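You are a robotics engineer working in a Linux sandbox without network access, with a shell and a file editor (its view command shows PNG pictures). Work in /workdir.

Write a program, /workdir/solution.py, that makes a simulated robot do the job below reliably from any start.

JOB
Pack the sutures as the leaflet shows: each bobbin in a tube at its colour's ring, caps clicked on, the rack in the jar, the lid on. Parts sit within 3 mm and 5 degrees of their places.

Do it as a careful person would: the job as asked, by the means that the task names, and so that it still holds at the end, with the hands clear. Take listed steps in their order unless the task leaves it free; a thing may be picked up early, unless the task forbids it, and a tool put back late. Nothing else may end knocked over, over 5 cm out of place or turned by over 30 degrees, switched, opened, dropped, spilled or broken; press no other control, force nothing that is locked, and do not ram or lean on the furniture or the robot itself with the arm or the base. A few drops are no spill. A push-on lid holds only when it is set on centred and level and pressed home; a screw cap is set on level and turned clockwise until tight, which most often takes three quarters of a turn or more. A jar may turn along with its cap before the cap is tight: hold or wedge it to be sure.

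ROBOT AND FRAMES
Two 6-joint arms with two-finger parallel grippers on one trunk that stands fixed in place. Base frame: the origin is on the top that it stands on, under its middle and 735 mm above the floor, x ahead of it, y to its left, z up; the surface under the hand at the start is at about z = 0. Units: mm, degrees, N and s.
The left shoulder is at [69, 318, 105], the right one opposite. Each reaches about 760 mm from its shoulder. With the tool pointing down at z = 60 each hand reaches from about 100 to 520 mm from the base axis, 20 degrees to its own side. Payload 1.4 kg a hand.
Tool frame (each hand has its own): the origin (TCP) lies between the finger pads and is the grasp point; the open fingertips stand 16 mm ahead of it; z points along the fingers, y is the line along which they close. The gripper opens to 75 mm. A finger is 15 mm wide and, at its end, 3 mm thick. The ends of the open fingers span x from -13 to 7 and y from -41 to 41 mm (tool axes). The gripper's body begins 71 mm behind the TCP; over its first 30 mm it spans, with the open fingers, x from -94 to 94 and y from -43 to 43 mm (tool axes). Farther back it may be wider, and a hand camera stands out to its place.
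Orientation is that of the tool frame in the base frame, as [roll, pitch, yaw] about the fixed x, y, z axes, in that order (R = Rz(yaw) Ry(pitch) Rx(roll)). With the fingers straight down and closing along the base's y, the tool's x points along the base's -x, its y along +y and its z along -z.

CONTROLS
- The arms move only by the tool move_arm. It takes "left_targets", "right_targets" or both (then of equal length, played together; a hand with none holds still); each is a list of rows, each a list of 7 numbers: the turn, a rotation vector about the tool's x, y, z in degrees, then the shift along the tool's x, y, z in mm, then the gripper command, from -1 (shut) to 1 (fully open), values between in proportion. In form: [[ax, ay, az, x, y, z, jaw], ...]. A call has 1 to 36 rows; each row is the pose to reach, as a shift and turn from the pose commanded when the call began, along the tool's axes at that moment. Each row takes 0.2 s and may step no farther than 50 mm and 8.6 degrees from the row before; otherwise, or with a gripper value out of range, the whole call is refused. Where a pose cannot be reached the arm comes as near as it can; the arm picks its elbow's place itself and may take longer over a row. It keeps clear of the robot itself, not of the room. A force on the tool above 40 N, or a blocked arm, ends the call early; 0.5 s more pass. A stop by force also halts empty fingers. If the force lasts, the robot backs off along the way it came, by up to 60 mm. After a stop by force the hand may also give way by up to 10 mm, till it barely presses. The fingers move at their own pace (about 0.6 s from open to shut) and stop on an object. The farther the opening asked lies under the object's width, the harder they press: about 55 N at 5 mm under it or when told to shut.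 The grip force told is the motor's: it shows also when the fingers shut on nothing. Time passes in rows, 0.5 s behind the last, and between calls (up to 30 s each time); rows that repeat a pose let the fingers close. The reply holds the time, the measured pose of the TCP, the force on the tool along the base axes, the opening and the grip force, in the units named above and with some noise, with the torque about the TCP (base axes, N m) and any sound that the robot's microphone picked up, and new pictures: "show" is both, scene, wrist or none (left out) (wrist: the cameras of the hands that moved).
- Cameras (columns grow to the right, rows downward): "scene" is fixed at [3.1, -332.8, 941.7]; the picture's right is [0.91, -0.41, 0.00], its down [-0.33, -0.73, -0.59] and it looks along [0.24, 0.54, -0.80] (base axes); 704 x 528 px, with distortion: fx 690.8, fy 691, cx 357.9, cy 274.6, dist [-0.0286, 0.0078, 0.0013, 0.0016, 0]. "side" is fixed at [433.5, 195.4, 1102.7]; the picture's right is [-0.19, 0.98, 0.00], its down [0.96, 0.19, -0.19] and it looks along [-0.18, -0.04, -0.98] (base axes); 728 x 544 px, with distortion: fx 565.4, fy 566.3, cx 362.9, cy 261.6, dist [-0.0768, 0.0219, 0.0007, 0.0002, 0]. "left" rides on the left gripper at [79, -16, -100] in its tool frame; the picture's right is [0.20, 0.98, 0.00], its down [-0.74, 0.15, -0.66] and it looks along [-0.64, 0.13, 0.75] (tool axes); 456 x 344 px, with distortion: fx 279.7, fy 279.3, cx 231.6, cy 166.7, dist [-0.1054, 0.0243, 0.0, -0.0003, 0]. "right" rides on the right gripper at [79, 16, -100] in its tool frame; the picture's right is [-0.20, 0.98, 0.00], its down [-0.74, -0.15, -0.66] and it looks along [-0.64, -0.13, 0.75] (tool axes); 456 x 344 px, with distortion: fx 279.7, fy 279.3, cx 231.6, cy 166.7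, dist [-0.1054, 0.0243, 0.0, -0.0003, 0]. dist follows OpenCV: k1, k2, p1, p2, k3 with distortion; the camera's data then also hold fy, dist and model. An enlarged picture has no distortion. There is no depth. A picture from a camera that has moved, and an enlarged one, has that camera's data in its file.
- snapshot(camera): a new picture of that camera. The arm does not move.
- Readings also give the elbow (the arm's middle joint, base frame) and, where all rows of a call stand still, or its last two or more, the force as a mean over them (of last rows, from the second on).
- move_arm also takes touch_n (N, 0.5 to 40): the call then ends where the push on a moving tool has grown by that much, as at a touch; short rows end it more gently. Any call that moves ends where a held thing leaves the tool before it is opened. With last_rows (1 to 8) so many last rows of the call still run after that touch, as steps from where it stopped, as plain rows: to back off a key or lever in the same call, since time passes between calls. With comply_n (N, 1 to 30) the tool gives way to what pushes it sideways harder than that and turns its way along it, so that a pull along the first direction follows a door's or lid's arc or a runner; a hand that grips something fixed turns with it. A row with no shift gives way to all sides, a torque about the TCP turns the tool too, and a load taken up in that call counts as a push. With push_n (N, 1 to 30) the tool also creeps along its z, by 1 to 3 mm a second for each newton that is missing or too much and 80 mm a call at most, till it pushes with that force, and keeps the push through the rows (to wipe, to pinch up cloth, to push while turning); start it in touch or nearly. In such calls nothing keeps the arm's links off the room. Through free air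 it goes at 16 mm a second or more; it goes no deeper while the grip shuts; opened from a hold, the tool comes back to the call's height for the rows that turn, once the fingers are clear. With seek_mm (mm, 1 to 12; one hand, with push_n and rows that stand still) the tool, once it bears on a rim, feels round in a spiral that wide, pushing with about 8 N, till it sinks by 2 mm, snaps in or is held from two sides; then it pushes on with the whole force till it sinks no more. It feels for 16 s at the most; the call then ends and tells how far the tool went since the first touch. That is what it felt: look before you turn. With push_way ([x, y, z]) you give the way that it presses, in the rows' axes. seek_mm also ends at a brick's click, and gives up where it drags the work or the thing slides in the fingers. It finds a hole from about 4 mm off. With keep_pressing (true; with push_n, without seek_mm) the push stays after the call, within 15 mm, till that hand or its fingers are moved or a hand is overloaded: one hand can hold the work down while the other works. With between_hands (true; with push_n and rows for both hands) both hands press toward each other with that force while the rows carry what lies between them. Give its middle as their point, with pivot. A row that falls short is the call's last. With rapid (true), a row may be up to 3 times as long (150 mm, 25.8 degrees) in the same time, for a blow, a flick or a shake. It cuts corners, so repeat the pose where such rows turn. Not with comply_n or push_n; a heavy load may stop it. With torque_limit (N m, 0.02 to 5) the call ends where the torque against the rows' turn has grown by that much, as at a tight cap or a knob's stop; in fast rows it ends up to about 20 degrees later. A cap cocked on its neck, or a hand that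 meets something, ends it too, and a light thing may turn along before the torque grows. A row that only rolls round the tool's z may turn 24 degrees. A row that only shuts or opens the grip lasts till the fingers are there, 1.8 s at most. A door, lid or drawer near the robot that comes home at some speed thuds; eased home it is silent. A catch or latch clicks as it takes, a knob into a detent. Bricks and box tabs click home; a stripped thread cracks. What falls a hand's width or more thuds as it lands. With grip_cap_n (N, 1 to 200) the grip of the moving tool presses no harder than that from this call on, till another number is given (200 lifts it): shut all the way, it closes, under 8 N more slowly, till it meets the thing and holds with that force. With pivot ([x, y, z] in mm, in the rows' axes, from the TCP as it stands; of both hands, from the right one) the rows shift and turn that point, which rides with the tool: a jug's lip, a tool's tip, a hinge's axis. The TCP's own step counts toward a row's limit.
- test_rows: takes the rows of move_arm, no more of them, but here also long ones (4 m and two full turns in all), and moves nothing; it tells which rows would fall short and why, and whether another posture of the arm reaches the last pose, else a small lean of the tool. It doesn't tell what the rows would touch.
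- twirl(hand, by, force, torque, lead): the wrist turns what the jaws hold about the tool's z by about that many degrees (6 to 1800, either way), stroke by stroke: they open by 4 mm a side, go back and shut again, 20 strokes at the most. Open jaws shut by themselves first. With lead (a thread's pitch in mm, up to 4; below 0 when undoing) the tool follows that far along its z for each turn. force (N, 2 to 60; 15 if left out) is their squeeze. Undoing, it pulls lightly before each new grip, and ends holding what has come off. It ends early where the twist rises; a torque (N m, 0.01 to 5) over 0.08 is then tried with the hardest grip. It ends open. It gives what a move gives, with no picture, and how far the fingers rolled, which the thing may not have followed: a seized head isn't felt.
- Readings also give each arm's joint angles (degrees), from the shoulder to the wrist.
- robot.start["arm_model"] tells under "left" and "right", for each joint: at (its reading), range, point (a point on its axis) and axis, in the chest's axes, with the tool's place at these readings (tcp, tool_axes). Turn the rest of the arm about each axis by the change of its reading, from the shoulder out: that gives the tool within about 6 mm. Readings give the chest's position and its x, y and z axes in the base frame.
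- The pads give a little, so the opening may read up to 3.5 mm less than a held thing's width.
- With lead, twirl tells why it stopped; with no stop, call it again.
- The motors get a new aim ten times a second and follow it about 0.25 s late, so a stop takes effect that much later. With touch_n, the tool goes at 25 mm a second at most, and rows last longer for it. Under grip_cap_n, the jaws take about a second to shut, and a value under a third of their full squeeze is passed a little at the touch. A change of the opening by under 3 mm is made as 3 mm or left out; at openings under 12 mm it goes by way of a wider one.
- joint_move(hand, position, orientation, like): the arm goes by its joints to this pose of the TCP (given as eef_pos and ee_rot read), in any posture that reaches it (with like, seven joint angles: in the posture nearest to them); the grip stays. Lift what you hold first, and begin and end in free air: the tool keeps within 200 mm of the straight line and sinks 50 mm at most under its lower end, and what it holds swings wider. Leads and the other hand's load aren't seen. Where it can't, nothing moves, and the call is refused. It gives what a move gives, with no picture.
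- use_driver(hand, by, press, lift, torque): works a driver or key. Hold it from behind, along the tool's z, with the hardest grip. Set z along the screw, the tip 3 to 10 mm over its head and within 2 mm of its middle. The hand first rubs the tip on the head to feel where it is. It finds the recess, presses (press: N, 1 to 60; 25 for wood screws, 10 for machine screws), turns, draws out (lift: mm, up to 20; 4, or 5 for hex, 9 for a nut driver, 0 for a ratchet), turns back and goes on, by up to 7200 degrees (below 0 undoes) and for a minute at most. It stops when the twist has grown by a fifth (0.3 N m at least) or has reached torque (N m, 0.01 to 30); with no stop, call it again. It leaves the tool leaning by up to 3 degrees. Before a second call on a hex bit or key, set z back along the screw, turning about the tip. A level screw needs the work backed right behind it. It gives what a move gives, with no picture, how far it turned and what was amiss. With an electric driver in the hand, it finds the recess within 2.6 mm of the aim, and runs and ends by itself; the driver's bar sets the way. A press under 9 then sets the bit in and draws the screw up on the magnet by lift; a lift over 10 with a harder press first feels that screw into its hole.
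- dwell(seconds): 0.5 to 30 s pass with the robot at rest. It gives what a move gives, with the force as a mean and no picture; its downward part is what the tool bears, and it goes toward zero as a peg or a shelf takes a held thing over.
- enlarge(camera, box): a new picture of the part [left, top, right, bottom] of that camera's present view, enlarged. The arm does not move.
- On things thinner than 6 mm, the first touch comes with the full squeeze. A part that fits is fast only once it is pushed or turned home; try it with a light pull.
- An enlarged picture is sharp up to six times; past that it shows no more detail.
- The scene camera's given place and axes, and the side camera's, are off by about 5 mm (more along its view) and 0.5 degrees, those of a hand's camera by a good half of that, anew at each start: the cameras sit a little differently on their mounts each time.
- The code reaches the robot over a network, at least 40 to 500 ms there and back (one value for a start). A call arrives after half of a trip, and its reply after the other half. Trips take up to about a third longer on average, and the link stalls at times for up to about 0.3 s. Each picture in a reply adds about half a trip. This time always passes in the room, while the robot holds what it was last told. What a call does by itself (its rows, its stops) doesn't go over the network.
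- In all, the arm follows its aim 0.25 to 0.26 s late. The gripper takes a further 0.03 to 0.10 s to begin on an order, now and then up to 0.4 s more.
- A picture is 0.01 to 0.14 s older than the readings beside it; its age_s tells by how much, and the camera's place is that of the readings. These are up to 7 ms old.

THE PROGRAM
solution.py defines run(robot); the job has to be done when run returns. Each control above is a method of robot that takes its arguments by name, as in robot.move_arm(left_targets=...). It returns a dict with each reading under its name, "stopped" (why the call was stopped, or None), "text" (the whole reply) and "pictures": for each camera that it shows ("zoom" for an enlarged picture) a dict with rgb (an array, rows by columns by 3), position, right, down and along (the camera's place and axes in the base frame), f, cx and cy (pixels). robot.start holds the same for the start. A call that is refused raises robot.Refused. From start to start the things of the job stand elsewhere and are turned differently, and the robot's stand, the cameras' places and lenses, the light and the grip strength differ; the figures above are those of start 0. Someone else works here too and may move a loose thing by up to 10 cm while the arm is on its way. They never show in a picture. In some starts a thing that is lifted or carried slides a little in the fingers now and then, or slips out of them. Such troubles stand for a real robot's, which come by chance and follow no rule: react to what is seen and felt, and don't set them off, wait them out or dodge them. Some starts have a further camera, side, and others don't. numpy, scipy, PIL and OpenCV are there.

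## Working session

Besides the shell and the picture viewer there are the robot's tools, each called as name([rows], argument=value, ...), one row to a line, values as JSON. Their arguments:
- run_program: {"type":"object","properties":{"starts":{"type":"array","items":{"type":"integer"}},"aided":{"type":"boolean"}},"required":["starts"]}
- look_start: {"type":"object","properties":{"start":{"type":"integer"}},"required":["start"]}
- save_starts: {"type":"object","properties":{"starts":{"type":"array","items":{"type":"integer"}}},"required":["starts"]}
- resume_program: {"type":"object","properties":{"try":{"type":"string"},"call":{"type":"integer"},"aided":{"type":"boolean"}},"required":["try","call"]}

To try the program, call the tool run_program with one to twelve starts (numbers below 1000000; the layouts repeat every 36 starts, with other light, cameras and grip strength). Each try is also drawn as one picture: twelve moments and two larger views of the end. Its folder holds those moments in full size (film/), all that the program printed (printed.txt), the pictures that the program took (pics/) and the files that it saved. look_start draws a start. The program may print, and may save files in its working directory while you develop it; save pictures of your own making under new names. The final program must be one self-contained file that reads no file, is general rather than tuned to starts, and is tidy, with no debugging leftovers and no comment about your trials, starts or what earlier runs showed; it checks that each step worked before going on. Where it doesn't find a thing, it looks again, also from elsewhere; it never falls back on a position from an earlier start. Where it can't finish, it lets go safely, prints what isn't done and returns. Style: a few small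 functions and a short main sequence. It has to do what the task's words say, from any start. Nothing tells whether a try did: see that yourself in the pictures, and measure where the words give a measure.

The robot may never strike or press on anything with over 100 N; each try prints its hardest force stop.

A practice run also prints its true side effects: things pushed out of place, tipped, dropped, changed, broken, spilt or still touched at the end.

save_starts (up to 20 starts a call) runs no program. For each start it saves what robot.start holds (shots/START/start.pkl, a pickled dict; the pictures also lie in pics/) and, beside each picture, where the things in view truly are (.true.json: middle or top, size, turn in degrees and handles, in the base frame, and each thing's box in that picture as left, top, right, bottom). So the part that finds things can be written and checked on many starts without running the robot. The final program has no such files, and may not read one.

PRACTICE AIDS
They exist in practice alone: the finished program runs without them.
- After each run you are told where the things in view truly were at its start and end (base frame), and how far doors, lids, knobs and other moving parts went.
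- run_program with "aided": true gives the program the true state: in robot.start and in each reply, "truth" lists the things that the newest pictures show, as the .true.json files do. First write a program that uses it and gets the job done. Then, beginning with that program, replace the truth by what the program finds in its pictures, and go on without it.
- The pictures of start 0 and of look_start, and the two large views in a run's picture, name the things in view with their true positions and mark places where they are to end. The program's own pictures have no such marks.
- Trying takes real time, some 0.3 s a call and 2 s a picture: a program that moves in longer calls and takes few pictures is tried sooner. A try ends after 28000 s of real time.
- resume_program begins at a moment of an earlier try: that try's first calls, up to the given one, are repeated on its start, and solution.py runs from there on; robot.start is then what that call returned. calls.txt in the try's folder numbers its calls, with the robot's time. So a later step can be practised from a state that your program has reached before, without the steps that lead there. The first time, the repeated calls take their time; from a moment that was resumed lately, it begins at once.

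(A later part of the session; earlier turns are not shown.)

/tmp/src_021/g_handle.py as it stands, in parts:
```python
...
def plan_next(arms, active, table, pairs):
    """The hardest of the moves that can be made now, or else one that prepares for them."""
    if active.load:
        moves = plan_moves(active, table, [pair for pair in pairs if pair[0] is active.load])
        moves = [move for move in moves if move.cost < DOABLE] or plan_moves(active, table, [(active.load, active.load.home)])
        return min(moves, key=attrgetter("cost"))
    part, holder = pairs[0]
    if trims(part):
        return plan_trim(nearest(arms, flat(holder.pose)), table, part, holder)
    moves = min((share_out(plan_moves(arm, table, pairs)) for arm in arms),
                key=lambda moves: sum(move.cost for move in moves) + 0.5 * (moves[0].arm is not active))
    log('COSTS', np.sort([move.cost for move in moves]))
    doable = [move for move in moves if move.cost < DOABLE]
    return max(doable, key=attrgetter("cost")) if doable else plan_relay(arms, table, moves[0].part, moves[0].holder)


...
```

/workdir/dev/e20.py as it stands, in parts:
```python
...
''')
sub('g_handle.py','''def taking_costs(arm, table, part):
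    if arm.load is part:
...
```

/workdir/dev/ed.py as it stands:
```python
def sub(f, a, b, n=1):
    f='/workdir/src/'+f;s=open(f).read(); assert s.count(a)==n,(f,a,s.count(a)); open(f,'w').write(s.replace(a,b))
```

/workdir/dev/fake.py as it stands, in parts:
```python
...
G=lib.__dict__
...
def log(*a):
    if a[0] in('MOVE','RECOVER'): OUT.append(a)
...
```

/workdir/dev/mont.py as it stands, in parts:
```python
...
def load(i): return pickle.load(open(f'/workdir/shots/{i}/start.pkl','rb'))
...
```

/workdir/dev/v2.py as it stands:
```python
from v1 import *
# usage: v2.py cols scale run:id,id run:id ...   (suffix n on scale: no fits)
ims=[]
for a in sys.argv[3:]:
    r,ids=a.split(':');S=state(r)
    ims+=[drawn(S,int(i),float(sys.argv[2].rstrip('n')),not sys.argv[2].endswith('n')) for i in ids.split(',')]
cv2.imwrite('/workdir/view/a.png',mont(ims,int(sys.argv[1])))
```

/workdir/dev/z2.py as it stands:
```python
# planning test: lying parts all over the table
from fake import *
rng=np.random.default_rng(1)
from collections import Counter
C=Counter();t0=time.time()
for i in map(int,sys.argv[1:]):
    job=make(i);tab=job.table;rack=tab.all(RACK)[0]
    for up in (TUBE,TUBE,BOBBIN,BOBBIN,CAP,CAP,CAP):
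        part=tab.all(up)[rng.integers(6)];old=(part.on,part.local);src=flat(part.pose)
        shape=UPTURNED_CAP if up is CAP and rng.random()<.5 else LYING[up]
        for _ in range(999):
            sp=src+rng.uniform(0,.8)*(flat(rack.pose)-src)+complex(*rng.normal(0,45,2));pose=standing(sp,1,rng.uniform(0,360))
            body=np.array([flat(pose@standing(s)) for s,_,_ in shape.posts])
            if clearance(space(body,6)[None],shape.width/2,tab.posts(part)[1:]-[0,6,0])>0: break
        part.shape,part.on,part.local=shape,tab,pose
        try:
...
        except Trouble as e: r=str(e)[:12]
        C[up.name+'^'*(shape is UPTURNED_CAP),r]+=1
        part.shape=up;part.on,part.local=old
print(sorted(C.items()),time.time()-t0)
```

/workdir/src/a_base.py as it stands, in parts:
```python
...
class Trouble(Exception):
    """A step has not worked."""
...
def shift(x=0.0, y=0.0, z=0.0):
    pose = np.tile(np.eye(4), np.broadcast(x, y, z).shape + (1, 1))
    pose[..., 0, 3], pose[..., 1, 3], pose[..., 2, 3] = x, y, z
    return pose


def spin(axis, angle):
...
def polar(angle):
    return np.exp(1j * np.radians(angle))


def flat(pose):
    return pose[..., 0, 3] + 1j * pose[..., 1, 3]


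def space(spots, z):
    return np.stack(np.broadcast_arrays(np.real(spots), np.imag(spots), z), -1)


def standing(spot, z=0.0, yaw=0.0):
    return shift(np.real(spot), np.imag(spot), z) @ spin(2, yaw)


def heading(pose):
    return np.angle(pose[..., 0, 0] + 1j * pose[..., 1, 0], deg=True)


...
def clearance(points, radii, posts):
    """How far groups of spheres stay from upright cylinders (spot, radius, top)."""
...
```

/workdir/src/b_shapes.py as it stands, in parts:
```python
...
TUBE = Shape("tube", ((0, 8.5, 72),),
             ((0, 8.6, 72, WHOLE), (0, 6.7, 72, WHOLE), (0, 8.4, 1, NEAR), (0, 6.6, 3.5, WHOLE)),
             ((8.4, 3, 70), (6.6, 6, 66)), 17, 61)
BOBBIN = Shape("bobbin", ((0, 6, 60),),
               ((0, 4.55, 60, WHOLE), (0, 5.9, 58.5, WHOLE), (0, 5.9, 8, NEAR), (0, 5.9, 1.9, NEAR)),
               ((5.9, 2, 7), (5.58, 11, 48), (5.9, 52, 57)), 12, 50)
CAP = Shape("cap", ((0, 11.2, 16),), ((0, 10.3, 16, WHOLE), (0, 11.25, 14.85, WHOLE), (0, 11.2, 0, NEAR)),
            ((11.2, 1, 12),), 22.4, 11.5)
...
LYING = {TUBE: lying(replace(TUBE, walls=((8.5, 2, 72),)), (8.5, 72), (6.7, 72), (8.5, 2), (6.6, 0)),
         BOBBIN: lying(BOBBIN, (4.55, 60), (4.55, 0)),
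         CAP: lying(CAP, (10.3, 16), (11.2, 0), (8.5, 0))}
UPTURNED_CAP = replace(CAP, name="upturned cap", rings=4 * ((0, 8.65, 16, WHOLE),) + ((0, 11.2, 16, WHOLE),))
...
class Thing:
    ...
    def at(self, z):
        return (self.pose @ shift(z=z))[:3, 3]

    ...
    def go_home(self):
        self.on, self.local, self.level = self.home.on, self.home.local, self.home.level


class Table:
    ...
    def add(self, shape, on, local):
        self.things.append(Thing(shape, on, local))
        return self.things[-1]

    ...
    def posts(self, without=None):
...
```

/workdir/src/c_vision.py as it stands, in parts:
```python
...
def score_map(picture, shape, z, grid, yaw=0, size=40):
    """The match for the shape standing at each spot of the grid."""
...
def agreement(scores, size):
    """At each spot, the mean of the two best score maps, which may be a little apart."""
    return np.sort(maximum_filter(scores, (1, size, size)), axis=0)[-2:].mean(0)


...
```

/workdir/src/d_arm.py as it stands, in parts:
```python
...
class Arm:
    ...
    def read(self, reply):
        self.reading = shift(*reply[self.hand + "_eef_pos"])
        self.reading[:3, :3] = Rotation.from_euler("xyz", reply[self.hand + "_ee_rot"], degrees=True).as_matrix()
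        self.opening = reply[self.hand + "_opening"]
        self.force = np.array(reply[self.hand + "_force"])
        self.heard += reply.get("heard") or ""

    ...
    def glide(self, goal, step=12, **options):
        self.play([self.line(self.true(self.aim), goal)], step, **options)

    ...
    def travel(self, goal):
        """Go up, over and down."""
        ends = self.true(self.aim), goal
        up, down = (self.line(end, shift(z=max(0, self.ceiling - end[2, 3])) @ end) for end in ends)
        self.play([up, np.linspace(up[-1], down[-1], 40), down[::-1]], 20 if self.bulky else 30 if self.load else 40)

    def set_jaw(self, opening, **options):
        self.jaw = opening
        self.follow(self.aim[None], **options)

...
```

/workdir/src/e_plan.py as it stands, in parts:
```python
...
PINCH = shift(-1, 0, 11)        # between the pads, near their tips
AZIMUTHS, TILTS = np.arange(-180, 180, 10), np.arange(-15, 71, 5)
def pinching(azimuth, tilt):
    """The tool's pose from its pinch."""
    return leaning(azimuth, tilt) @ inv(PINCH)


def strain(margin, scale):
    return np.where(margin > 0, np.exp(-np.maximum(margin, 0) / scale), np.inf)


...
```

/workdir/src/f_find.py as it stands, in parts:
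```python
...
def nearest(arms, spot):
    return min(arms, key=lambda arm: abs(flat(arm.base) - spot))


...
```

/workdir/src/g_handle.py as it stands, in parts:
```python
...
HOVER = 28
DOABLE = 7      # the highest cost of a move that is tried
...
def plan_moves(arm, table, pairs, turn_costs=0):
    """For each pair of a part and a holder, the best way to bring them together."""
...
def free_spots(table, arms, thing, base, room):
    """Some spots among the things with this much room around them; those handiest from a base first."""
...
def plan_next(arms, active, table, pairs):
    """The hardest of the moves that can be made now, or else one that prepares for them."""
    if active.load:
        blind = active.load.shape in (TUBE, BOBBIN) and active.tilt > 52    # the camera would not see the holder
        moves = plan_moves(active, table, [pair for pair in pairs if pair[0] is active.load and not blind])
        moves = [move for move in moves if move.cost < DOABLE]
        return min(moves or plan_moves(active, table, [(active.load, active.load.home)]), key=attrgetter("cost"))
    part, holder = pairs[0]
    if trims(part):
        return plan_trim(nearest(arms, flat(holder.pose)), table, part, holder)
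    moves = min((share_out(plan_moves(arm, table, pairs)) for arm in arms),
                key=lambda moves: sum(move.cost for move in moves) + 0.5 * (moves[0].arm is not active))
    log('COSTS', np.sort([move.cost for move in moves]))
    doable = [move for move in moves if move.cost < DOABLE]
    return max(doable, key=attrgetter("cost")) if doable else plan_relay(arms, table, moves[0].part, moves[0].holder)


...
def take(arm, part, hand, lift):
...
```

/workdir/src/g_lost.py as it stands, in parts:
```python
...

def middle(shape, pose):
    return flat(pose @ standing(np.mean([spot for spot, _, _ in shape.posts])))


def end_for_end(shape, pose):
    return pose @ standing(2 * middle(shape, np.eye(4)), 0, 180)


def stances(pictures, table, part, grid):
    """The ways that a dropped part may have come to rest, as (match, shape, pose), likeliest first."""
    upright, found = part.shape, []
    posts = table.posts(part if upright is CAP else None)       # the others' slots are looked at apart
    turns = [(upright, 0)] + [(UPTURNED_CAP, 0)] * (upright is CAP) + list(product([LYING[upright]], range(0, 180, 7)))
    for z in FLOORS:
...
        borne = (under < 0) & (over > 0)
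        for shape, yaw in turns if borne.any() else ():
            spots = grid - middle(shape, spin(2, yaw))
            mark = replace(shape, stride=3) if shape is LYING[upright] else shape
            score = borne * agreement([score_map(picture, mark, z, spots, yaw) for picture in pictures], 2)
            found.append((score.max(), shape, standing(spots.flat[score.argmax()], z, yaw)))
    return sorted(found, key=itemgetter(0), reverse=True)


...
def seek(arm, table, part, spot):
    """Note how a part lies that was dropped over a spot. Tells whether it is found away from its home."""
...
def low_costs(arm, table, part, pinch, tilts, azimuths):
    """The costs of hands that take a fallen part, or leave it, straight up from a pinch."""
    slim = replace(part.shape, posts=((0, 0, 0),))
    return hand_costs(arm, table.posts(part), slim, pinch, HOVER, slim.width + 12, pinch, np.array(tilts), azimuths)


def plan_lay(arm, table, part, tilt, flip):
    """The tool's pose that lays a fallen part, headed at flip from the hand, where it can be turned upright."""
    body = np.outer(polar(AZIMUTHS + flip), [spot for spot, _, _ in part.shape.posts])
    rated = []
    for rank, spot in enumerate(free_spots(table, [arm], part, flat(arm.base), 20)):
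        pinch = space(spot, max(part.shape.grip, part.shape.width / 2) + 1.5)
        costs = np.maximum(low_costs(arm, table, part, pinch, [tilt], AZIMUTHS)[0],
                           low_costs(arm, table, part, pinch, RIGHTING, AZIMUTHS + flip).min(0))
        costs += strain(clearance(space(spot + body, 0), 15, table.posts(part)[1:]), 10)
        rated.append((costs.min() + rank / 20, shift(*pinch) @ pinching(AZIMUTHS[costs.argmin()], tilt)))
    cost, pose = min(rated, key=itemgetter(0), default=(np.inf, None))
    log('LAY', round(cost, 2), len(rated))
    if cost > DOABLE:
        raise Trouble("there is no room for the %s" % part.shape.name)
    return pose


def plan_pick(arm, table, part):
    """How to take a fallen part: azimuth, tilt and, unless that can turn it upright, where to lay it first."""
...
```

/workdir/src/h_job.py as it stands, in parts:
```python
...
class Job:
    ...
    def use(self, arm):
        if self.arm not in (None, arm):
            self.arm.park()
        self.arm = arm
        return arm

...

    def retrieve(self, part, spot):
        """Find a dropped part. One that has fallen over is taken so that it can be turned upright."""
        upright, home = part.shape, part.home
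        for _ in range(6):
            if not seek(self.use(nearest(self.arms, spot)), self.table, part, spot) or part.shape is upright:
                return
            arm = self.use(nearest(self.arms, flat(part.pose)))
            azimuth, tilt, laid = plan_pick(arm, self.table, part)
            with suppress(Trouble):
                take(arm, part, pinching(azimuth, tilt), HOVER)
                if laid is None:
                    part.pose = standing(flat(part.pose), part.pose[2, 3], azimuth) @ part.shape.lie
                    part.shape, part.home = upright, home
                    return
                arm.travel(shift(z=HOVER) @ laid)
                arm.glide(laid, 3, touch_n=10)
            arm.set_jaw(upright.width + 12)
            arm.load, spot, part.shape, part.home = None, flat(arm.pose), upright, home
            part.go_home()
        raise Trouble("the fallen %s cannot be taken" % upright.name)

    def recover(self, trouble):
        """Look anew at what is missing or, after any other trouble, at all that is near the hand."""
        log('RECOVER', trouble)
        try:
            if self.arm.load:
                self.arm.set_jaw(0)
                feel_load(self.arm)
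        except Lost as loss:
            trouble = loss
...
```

```bash
cd /workdir; sed -n '/^\[421/,/^\[447/p' runs/027_start205/log.txt | cut -c1-190 | head -50; echo; sed -n '/^\[896/,/^\[912/p' runs/027_start11/log.txt | cut -c1-170 | head -34; cd dev; python v2.py 4 0.75 027_start205:431,434,436,438 027_start11:886,888,898,901
```

```text
[421 1319.0]    l 25rows last[ 10.29 -21.33  14.21  -0.31] pos[260.6 277.6 157.6] F[ 0.9 -1.3  0.8] open 25.9 gf 0.1  
[422 1325.8]    l 30rows last[-24.34  16.62 109.44  -0.31] pos[282.4 272.5  48. ] F[-0.4 -0.6  1.7] open 25.9 gf 0.0  
[423 1325.8]  fit fallen bobbin pic423 share 0.66 at[280.9 268.1  -0.8] lean[0. 0.] moved[-0.2  0.1 -0.7 -0.   0.  -0.3] TRUTH-fit[-11.9 -15.1   0.8] tilt 90
[424 1327.8]    l  4rows last[-5.62  0.53 16.77 -0.31] pos[281.  271.3  30.1] F[-0.3  0.   0.6] open 25.9 gf 0.1  
[425 1327.8]  fit fallen bobbin pic425 share 0.63 at[281.  267.3  -1.6] lean[0. 0.] moved[ 0.3  0.2 -1.2 -0.   0.  -0.1] TRUTH-fit[-12.  -14.3   1.6] tilt 90
[426 1329.7]    l  3rows last[-4.69 -0.78 11.6  -0.31] pos[281.3 269.4  17.5] F[0.1 1.5 3.5] open 25.9 gf 1.1  
[427 1329.7]  fit fallen bobbin pic427 share 0.70 at[281.3 267.6  -2. ] lean[-0. -0.] moved[ 0.5 -0.  -1.1  0.  -0.   0.2] TRUTH-fit[-12.3 -14.6   2. ] tilt 90
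[428 1331.6]    l  1rows last[ 0. -0.  0. -1.] pos[280.7 269.   17.9] F[-2.5  0.6  1.3] open 10.8 gf 41.2 {'grip_cap_n': 45} 
[429 1331.6]  fit fallen bobbin pic429 share 0.67 at[280.5 267.3  -2.9] lean[-0. -0.] moved[ 0.9  0.3 -1.9 -0.  -0.   1.5] TRUTH-fit[-11.5 -15.3   2.9] tilt 90
[430 1334.2]    l  7rows last[ 12.17  -0.54 -25.49  -1.  ] pos[282.2 269.   43.7] F[-0.7  0.9 -2. ] open 10.8 gf 41.2  
[431 1334.2]  fit fallen bobbin pic431 share 0.66 at[282.1 267.4  23.3] lean[-0.2 -0. ] moved[ 0.   0.4 -0.3 -0.1  0.1  0.1] TRUTH-fit[-12.1 -15.4   2.7] tilt 90
[431 1334.2] RETRIEVED bobbin held
[431 1334.2] MOVE left bobbin to spot cost 1.44 tilt 65 az 180 -10 drop 0
[432 1342.6]    l 36rows last[  11.8   150.87 -184.41   -1.  ] pos[213.4 418.8 217.3] F[-1.1 -0.1  0.2] open 10.5 gf 41.0  
[433 1344.8]    l  7rows last[ 94.33 -29.66  45.14  -1.  ] pos[208.6 402.5 110.2] F[-0.3  0.3  1.7] open 10.5 gf 40.6  
[434 1344.8]  fit bobbin pic434 share 0.48 at[223.2 400.5  57.1] lean[-0.5  0.4] moved[-0.1 -0.1  0.3  0.1 -0.4 -0.3] TRUTH-fit[-2.9 -0.7 -0.1] tilt 179
[434 1344.8]  fit bobbin pic434 share 0.51 at[222.  400.6  49.1] lean[ 0.6 -0.1] moved[-0.1 -0.3  0.1  0.1  0.  -0.1] TRUTH-fit[-2.3 -0.6  7.9] tilt 179
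[435 1346.8]    l  5rows last[22.38 -0.51 10.28 -1.  ] pos[208.7 402.5 100.2] F[-0.7  1.4  0.3] open 10.5 gf 41.3  
[436 1347.7]    l  4rows last[13.94 -0.19  5.81 -1.  ] pos[208.7 402.4 100.2] F[-1.9  0.6  0.5] open 10.5 gf 41.2  
[437 1348.7]    l  4rows last[13.96 -0.1   5.79 -1.  ] pos[208.7 402.4 100.2] F[-0.1  1.1  0.3] open 10.5 gf 41.3  
[438 1348.7]  fit bobbin pic438 share 0.47 at[223.4 400.6  46.7] lean[-0.2 -0. ] moved[ 0.   0.1  0.5 -0.   0.   0.1] TRUTH-fit[-3.3 -0.6  0.3] tilt 179
[438 1348.7]  fit bobbin pic438 share 0.56 at[224.  400.6  35.1] lean[-0.1 -0.1] moved[-0.3  0.1  0.2 -0.   0.2  0.1] TRUTH-fit[-4.  -0.5 11.9] tilt 179
[438 1348.7] OFF 1.53 height 2.83
[439 1350.2]    l  2rows last[ 3.86  0.08 -0.34 -1.  ] pos[208.7 402.4 100.2] F[-1.2  0.3  0.3] open 10.5 gf 41.1  
[440 1351.2]    l  2rows last[ 3.86  0.08 -0.34 -1.  ] pos[208.7 402.3 100.2] F[-1.1  0.9  0. ] open 10.5 gf 40.9  
[441 1352.2]    l  2rows last[ 3.87  0.18 -0.35 -1.  ] pos[208.7 402.3 100.1] F[-0.1  0.7  0.1] open 10.5 gf 40.8  
[442 1352.2]  fit bobbin pic442 share 0.52 at[224.2 400.6  35.1] lean[ 0.1 -0.1] moved[-0.2  0.   0.2 -0.   0.2  0. ] TRUTH-fit[-4.2 -0.5 11.9] tilt 179
[442 1352.2]  fit bobbin pic442 share 0.47 at[225.  400.6  32.2] lean[-0.1 -0.1] moved[-0.1  0.2  0.1 -0.  -0.   0.1] TRUTH-fit[-4.9 -0.6 14.8] tilt 179
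[442 1352.2] OFF 1.62 height 2.84
[443 1353.7]    l  2rows last[ 3.97  0.16 -0.64 -1.  ] pos[208.7 402.3 100.1] F[-1.3  0.2  0.7] open 10.5 gf 41.0  
[444 1354.7]    l  2rows last[ 3.97  0.16 -0.64 -1.  ] pos[208.7 402.3 100.1] F[-0.6  1.4 -0.8] open 10.5 gf 40.8  
[445 1355.7]    l  2rows last[ 3.97  0.16 -0.64 -1.  ] pos[208.7 402.3 100.1] F[-1.3  0.2  0.6] open 10.5 gf 40.9  
[446 1355.7]  fit bobbin pic446 share 0.52 at[224.2 400.5  35.1] lean[ 0.2 -0.2] moved[-0.1  0.   0.2 -0.   0.1  0. ] TRUTH-fit[-4.4 -0.4 11.9] tilt 179
[446 1355.7]  fit bobbin pic446 share 0.47 at[223.9 400.6  31. ] lean[ 1.  -0.3] moved[ 0.  -0.   0.  -0.   0.2  0. ] TRUTH-fit[-4.4 -0.4 16. ] tilt 179
[446 1355.7] OFF 1.73 height 2.86
[447 1357.8]    l 11rows last[11.69 -0.03  2.83 -1.  ] pos[208.7 402.3 100.1] F[-1.4  0.2 -0.4] open 10.5 gf 40.9  

[896 2581.5]  fit fallen cap pic896 share 0.57 at[ 206.6 -143.     4. ] lean[0. 0.] moved[-0.1  0.3  0.5 -0.   0.   0.7] TRUTH-fit[-23.6 171.   -3.2] tilt 0
[897 2583.7]    r  7rows last[ 12.23   0.35 -25.23  -1.  ] pos[ 214.1 -137.    55. ] F[ 0.2 -0.6 -0.6] open 21.4 gf 40.6  
[898 2583.7]  fit fallen cap pic898 share 0.58 at[ 207.5 -142.    30. ] lean[0.  0.2] moved[ 0.1 -0.  -0.2  0.   0.2 -0.1] TRUTH-fit[-24.5 169.9 -29.2] tilt 0
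[898 2583.7]  fit fallen cap pic898 share 0.58 at[ 207.5 -142.    30. ] lean[0.  0.2] moved[ 0.1 -0.  -0.2  0.   0.2 -0.1] TRUTH-fit[-24.5 169.9 -29.2] tilt 0
[898 2583.7] RETRIEVED cap held
[898 2583.7] MOVE right cap to tube cost 2.57 tilt 65 az 180 140 drop 0
[899 2591.0]    r 32rows last[-208.64  -11.98 -238.7    -1.  ] pos[238.9 151.7 183.2] F[-1.7 -0.5 -0.4] open 21.4 gf 41.0  
[900 2592.6]    r  5rows last[54.97  1.05 28.01 -1.  ] pos[240.8 154.9 121.8] F[0.3 1.6 1.6] open 21.4 gf 41.0  
[901 2592.6]  fit cap pic901 share 0.35 at[226.8 158.5 103.2] lean[ 0.3 -0.1] moved[-0.3  0.1  0.2 -0.1 -0.5  0.1] 
[901 2592.6]  fit cap pic901 share 0.37 at[225.9 159.3 104. ] lean[-2.6  2.6] moved[-0.1  0.  -0.  -0.1 -0.2  0.2] 
[902 2592.6]  fit rack pic902 share 0.56 at[202.2 182.7   0.6] lean[ 0.1 -0.3] moved[ 0.9 -1.5  0.7  0.3 -0.  -0.4] TRUTH-fit[-0.3  0.6 -0.6] tilt 0
[902 2592.6]  fit tube pic902 share 0.59 at[224.  161.1   4.2] lean[ 0.2 -0.5] moved[ 0.1  0.2 -0.1  0.  -0.2  0. ] TRUTH-fit[-0.1  0.2 -0.2] tilt 0
[903 2594.9]    r  5rows last[21.08  0.14 11.2  -1.  ] pos[238.8 156.3  98.1] F[-0.1  0.7  0.9] open 21.4 gf 40.5  
[904 2594.9]  fit cap pic904 share 0.39 at[224.8 160.1  79.7] lean[ 0.7 -0.4] moved[-0.3  0.   0.2 -0.  -0.4  0.1] 
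[904 2594.9]  fit cap pic904 share 0.39 at[224.8 160.1  79.7] lean[ 0.7 -0.4] moved[-0.3  0.   0.2 -0.  -0.4  0.1] 
[905 2594.9]  fit rack pic905 share 0.61 at[200.  183.8   0.5] lean[ 0.1 -0.3] moved[ 0.4 -0.5  0.2  0.4  0.   0.2] TRUTH-fit[ 1.9 -0.5 -0.5] tilt 0
[905 2594.9] OFF 3.09 height -0.31
[906 2596.4]    r  2rows last[-0.63  0.48  1.87 -1.  ] pos[236.2 157.4  96.4] F[4.1 2.3 0.8] open 21.4 gf 41.1  
[907 2597.5]    r  2rows last[-0.2  -0.11 -0.42 -1.  ] pos[236.2 157.4  96.3] F[ 0.6  0.6 -1. ] open 21.4 gf 40.9  
[908 2598.5]    r  2rows last[-0.23 -0.11 -0.44 -1.  ] pos[237.6 158.   98.3] F[-2.2 -2.6 -0.7] open 21.4 gf 40.9  
[909 2598.5]  fit cap pic909 share 0.38 at[223.5 162.   79.9] lean[ 0.1 -0.5] moved[-0.3 -0.   0.3  0.1 -0.3 -0.2] 
[909 2598.5]  fit cap pic909 share 0.38 at[223.5 162.   79.9] lean[ 0.1 -0.5] moved[-0.3 -0.   0.3  0.1 -0.3 -0.2] 
[910 2598.5]  fit rack pic910 share 0.59 at[200.6 183.2   0.3] lean[-0.  -0.3] moved[ 0.4 -0.   0.1  0.2 -0.1 -0. ] TRUTH-fit[ 1.5  0.1 -0.3] tilt 0
[910 2598.5] OFF 1.27 height 0.02
[911 2600.0]    r  2rows last[ 0.69  0.43 -0.9  -1.  ] pos[237.9 156.   97.6] F[-1.4 -2.1  0.3] open 21.4 gf 40.9  
[912 2600.0]  fit cap pic912 share 0.42 at[223.5 160.2  79.1] lean[ 0.3 -0.2] moved[-0.3 -0.1  0.2  0.  -0.4 -0. ] Traceback (most recent call last):
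  File "/workdir/dev/v2.py", line 6, in <module>
    ims+=[drawn(S,int(i),float(sys.argv[2].rstrip('n')),not sys.argv[2].endswith('n')) for i in ids.split(',')]
          ~~~~~^^^^^^^^^^^^^^^^^^^^^^^^^^^^^^^^^^^^^^^^^^^^^^^^^^^^^^^^^^^^^^^^^^^^^^^
  File "/workdir/dev/v1.py", line 11, in drawn
    sh=S['shots'][i];im=cv2.resize(sh['rgb'][...,::-1],None,fx=scale,fy=scale,interpolation=cv2.INTER_CUBIC)
       ~~~~~~~~~~^^^
  File "/workdir/dev/v1.py", line 5, in __getitem__
    v=dict.__getitem__(s,k)
KeyError: 436
```

```bash
cd /workdir/dev; cat > /tmp/e4.py <<'EOF'
from ed import sub
sub('g_handle.py', """        blind = active.load.shape in (TUBE, BOBBIN) and active.tilt > 52    # the camera would not see the holder
        moves = plan_moves(active, table, [pair for pair in pairs if pair[0] is active.load and not blind])
""", """        moves = plan_moves(active, table, [pair for pair in pairs if pair[0] is active.load])
""")
s=open('../src/g_lost.py').read()
a=s.index('FLOORS');b=s.index('def middle')
s=s[:a]+'''SURE = {TUBE: 0.5, BOBBIN: 0.55, CAP: 0.55}     # the share of its outline that shows a dropped part


@dataclass(frozen=True)
class Handling:
    """A way to take a fallen part and set it down."""
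    tilts: tuple            # of the hand that takes it
    turns: tuple            # of that hand from the part's heading
    tip: float              # what is then added to the tilt
    height: float           # of the pinch as the part is set down


RIGHTING = {LYING[TUBE]: Handling((-35, -30, -25), (0,), 90, TUBE.grip - 2),
            LYING[BOBBIN]: Handling((-35, -30, -25), (0,), 90, BOBBIN.grip - 2),
            LYING[CAP]: Handling((45,), (180,), -80, 13), UPTURNED_CAP: Handling((45,), tuple(AZIMUTHS), -80, 13)}


'''+s[b:]
a=s.index('    turns = [(upright, 0)]');b=s.index('    return sorted(found')
s=s[:a]+'''    for z in (1, 27):                                           # on the table, and on a block
        under, over = (clearance(space(grid[..., None], z + rise), 5, posts) for rise in (-9, 9))
        borne = (under < 0) & (over > 0)
        ways = [(upright, 0)] + [(UPTURNED_CAP, 0)] * (upright is CAP)
        for shape, yaw in ways + [(LYING[upright], yaw) for yaw in range(0, 180, 7) if z == 1]:
            spots = grid - middle(shape, spin(2, yaw))
            mark = replace(shape, stride=3) if shape is LYING[upright] else shape
            score = borne * agreement([score_map(picture, mark, z, spots, yaw) for picture in pictures], 2)
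            found.append((score.max(), shape, standing(spots.flat[score.argmax()], z, yaw)))
'''+s[b:]
s=s[:s.index('def plan_lay')]+'''def plan_set_down(arm, table, part, handling, tilt, turn):
    """The tool's pose that sets a fallen part down in the open; unless that rights it, so that it can be righted."""
    body = np.outer(polar(AZIMUTHS - turn), [spot for spot, _, _ in part.shape.posts])
    righting, tilt, rated = RIGHTING[part.shape], tilt + handling.tip, []
    for rank, spot in enumerate(free_spots(table, [arm], part, flat(arm.base), 25)):
        pinch = space(spot, handling.height)
        costs = low_costs(arm, table, part, pinch, [tilt], AZIMUTHS)[0]
        if handling is not righting:
            later = low_costs(arm, table, part, pinch, righting.tilts, AZIMUTHS - turn + righting.turns[0])
            costs = np.maximum(costs, later.min(0))
        costs += strain(clearance(space(spot + body, 0), 15, table.posts(part)[1:]), 10)
        rated.append((costs.min() + rank / 20, shift(*pinch) @ pinching(AZIMUTHS[costs.argmin()], tilt)))
    cost, pose = min(rated, key=itemgetter(0), default=(np.inf, None))
    log('LAY', round(cost, 2), len(rated), 'tilt', tilt, pose is not None and np.round(pose[:3, 3]), pose is not None and round(heading(pose) + 180))
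    if cost > DOABLE:
        raise Trouble("there is no room for the %s" % part.shape.name)
    return pose


def plan_righting(arm, table, part):
    """The hand that takes a fallen part and the pose that sets it down: righted, or else lying better."""
    shape, righting = part.shape, RIGHTING[part.shape]
    shifting = Handling(range(-30, 31, 5), np.add.outer([0, 180], righting.turns).ravel(), 0, shape.grip + 1.5)
    ends = [part.pose] + [end_for_end(shape, part.pose)] * (shape is LYING[BOBBIN])     # whose ends are alike
    for handling, end in product((righting, shifting), ends):
        part.pose = end
        costs = low_costs(arm, table, part, part.at(shape.grip), handling.tilts, heading(end) + np.array(handling.turns))
        tilt, turn = list(product(handling.tilts, handling.turns))[costs.argmin()]
        log('PICK', shape.name, 'cost', round(costs.min(), 2), 'tilt', tilt, 'az', round(heading(end) + turn), 'tip', handling.tip)
        if costs.min() < DOABLE:
            return pinching(heading(end) + turn, tilt), plan_set_down(arm, table, part, handling, tilt, turn)
    raise Trouble("the %s is out of reach" % shape.name)


def right(arm, table, part):
    """Take a fallen part and set it down a step nearer to standing. Returns the spot where it was let go."""
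    hand, goal = plan_righting(arm, table, part)
    with suppress(Trouble):
        take(arm, part, hand, HOVER)
        arm.travel(shift(z=12) @ goal)
        arm.glide(goal, 2, touch_n=6)
    arm.set_jaw(part.shape.width + 12)
    arm.load = None
    arm.glide(shift(z=HOVER) @ arm.pose, 8)
    return flat(arm.pose @ PINCH)


'''
open('../src/g_lost.py','w').write(s)
s=open('../src/h_job.py').read()
a=s.index('    def retrieve');b=s.index('    def recover')
s=s[:a]+'''    def retrieve(self, part, spot):
        """Find a part that was dropped over a spot, and stand it up if it has fallen over."""
        upright, home = part.shape, part.home
        for _ in range(6):
            if not seek(self.use(nearest(self.arms, spot)), self.table, part, spot) or part.shape is upright:
                return
            spot = right(self.use(nearest(self.arms, flat(part.pose))), self.table, part)
            part.shape, part.home = upright, home
            part.go_home()
        raise Trouble("the %s cannot be stood up" % upright.name)

'''+s[b:]
open('../src/h_job.py','w').write(s)
EOF
PYTHONPATH=. python /tmp/e4.py; python - <<'EOF'
s=open('z2.py').read()
s=s.replace("az,tilt,laid=plan_pick(nearest(job.arms,sp),tab,part);r='direct' if laid is None else 'lay'","L=[];G['log']=lambda *a:L.append(a);plan_righting(nearest(job.arms,sp),tab,part);r='direct' if L[-2][-1] else 'lay';costs.append(L[-1][1])").replace("C=Counter()","costs=[];C=Counter()")+"print(np.sort(costs))"
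open('z2.py','w').write(s)
EOF
python z2.py 0 3 8 24 5 14 27 11 20 33
```

```text
[(('bobbin', 'lay'), 11), (('bobbin', 'the fallen b'), 2), (('bobbin', 'there is no '), 7), (('cap', 'direct'), 1), (('cap', 'lay'), 10), (('cap', 'the fallen c'), 2), (('cap^', 'direct'), 13), (('cap^', 'lay'), 1), (('cap^', 'the upturned'), 3), (('tube', 'direct'), 4), (('tube', 'lay'), 12), (('tube', 'the fallen t'), 4)] 18.012138605117798
[0.95 1.   1.11 1.27 1.38 1.47 1.51 1.56 1.56 1.65 1.66 1.67 1.81 1.82 1.84 1.85 1.85 1.85 1.85 1.86 1.87 1.88 1.88 1.89 1.94 1.94 1.98 2.05 2.06 2.08 2.08 2.09 2.11 2.11 2.14 2.14 2.15
 2.16 2.16 2.16 2.17 2.17 2.17 2.19 2.21 2.21 2.22 2.22 2.23 2.24 2.25 2.35]
```

```bash
cd /workdir; ls; wc -l src/*; cat build.sh final.sh
```

```text
build.sh
dev
final.sh
pics
runs
shots
solution.py
src
start0
view
  162 src/a_base.py
  218 src/b_shapes.py
  145 src/c_vision.py
  166 src/d_arm.py
   43 src/e_plan.py
  217 src/f_find.py
  388 src/g_handle.py
  144 src/g_lost.py
  223 src/h_job.py
 1706 total
#!/bin/bash
# usage: build.sh [extra files appended after the program]
cd /workdir; cat src/[a-z]_*.py "$@" > solution.py; python -c "import ast;ast.parse(open('/workdir/solution.py').read())"; wc -l solution.py
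#!/bin/bash
# builds the final program: the sources without their log lines
cd /workdir; cat src/[a-z]_*.py | grep -v '^\s*log(' > solution.py; python -c "import ast;ast.parse(open('/workdir/solution.py').read())"; wc -l solution.py
```

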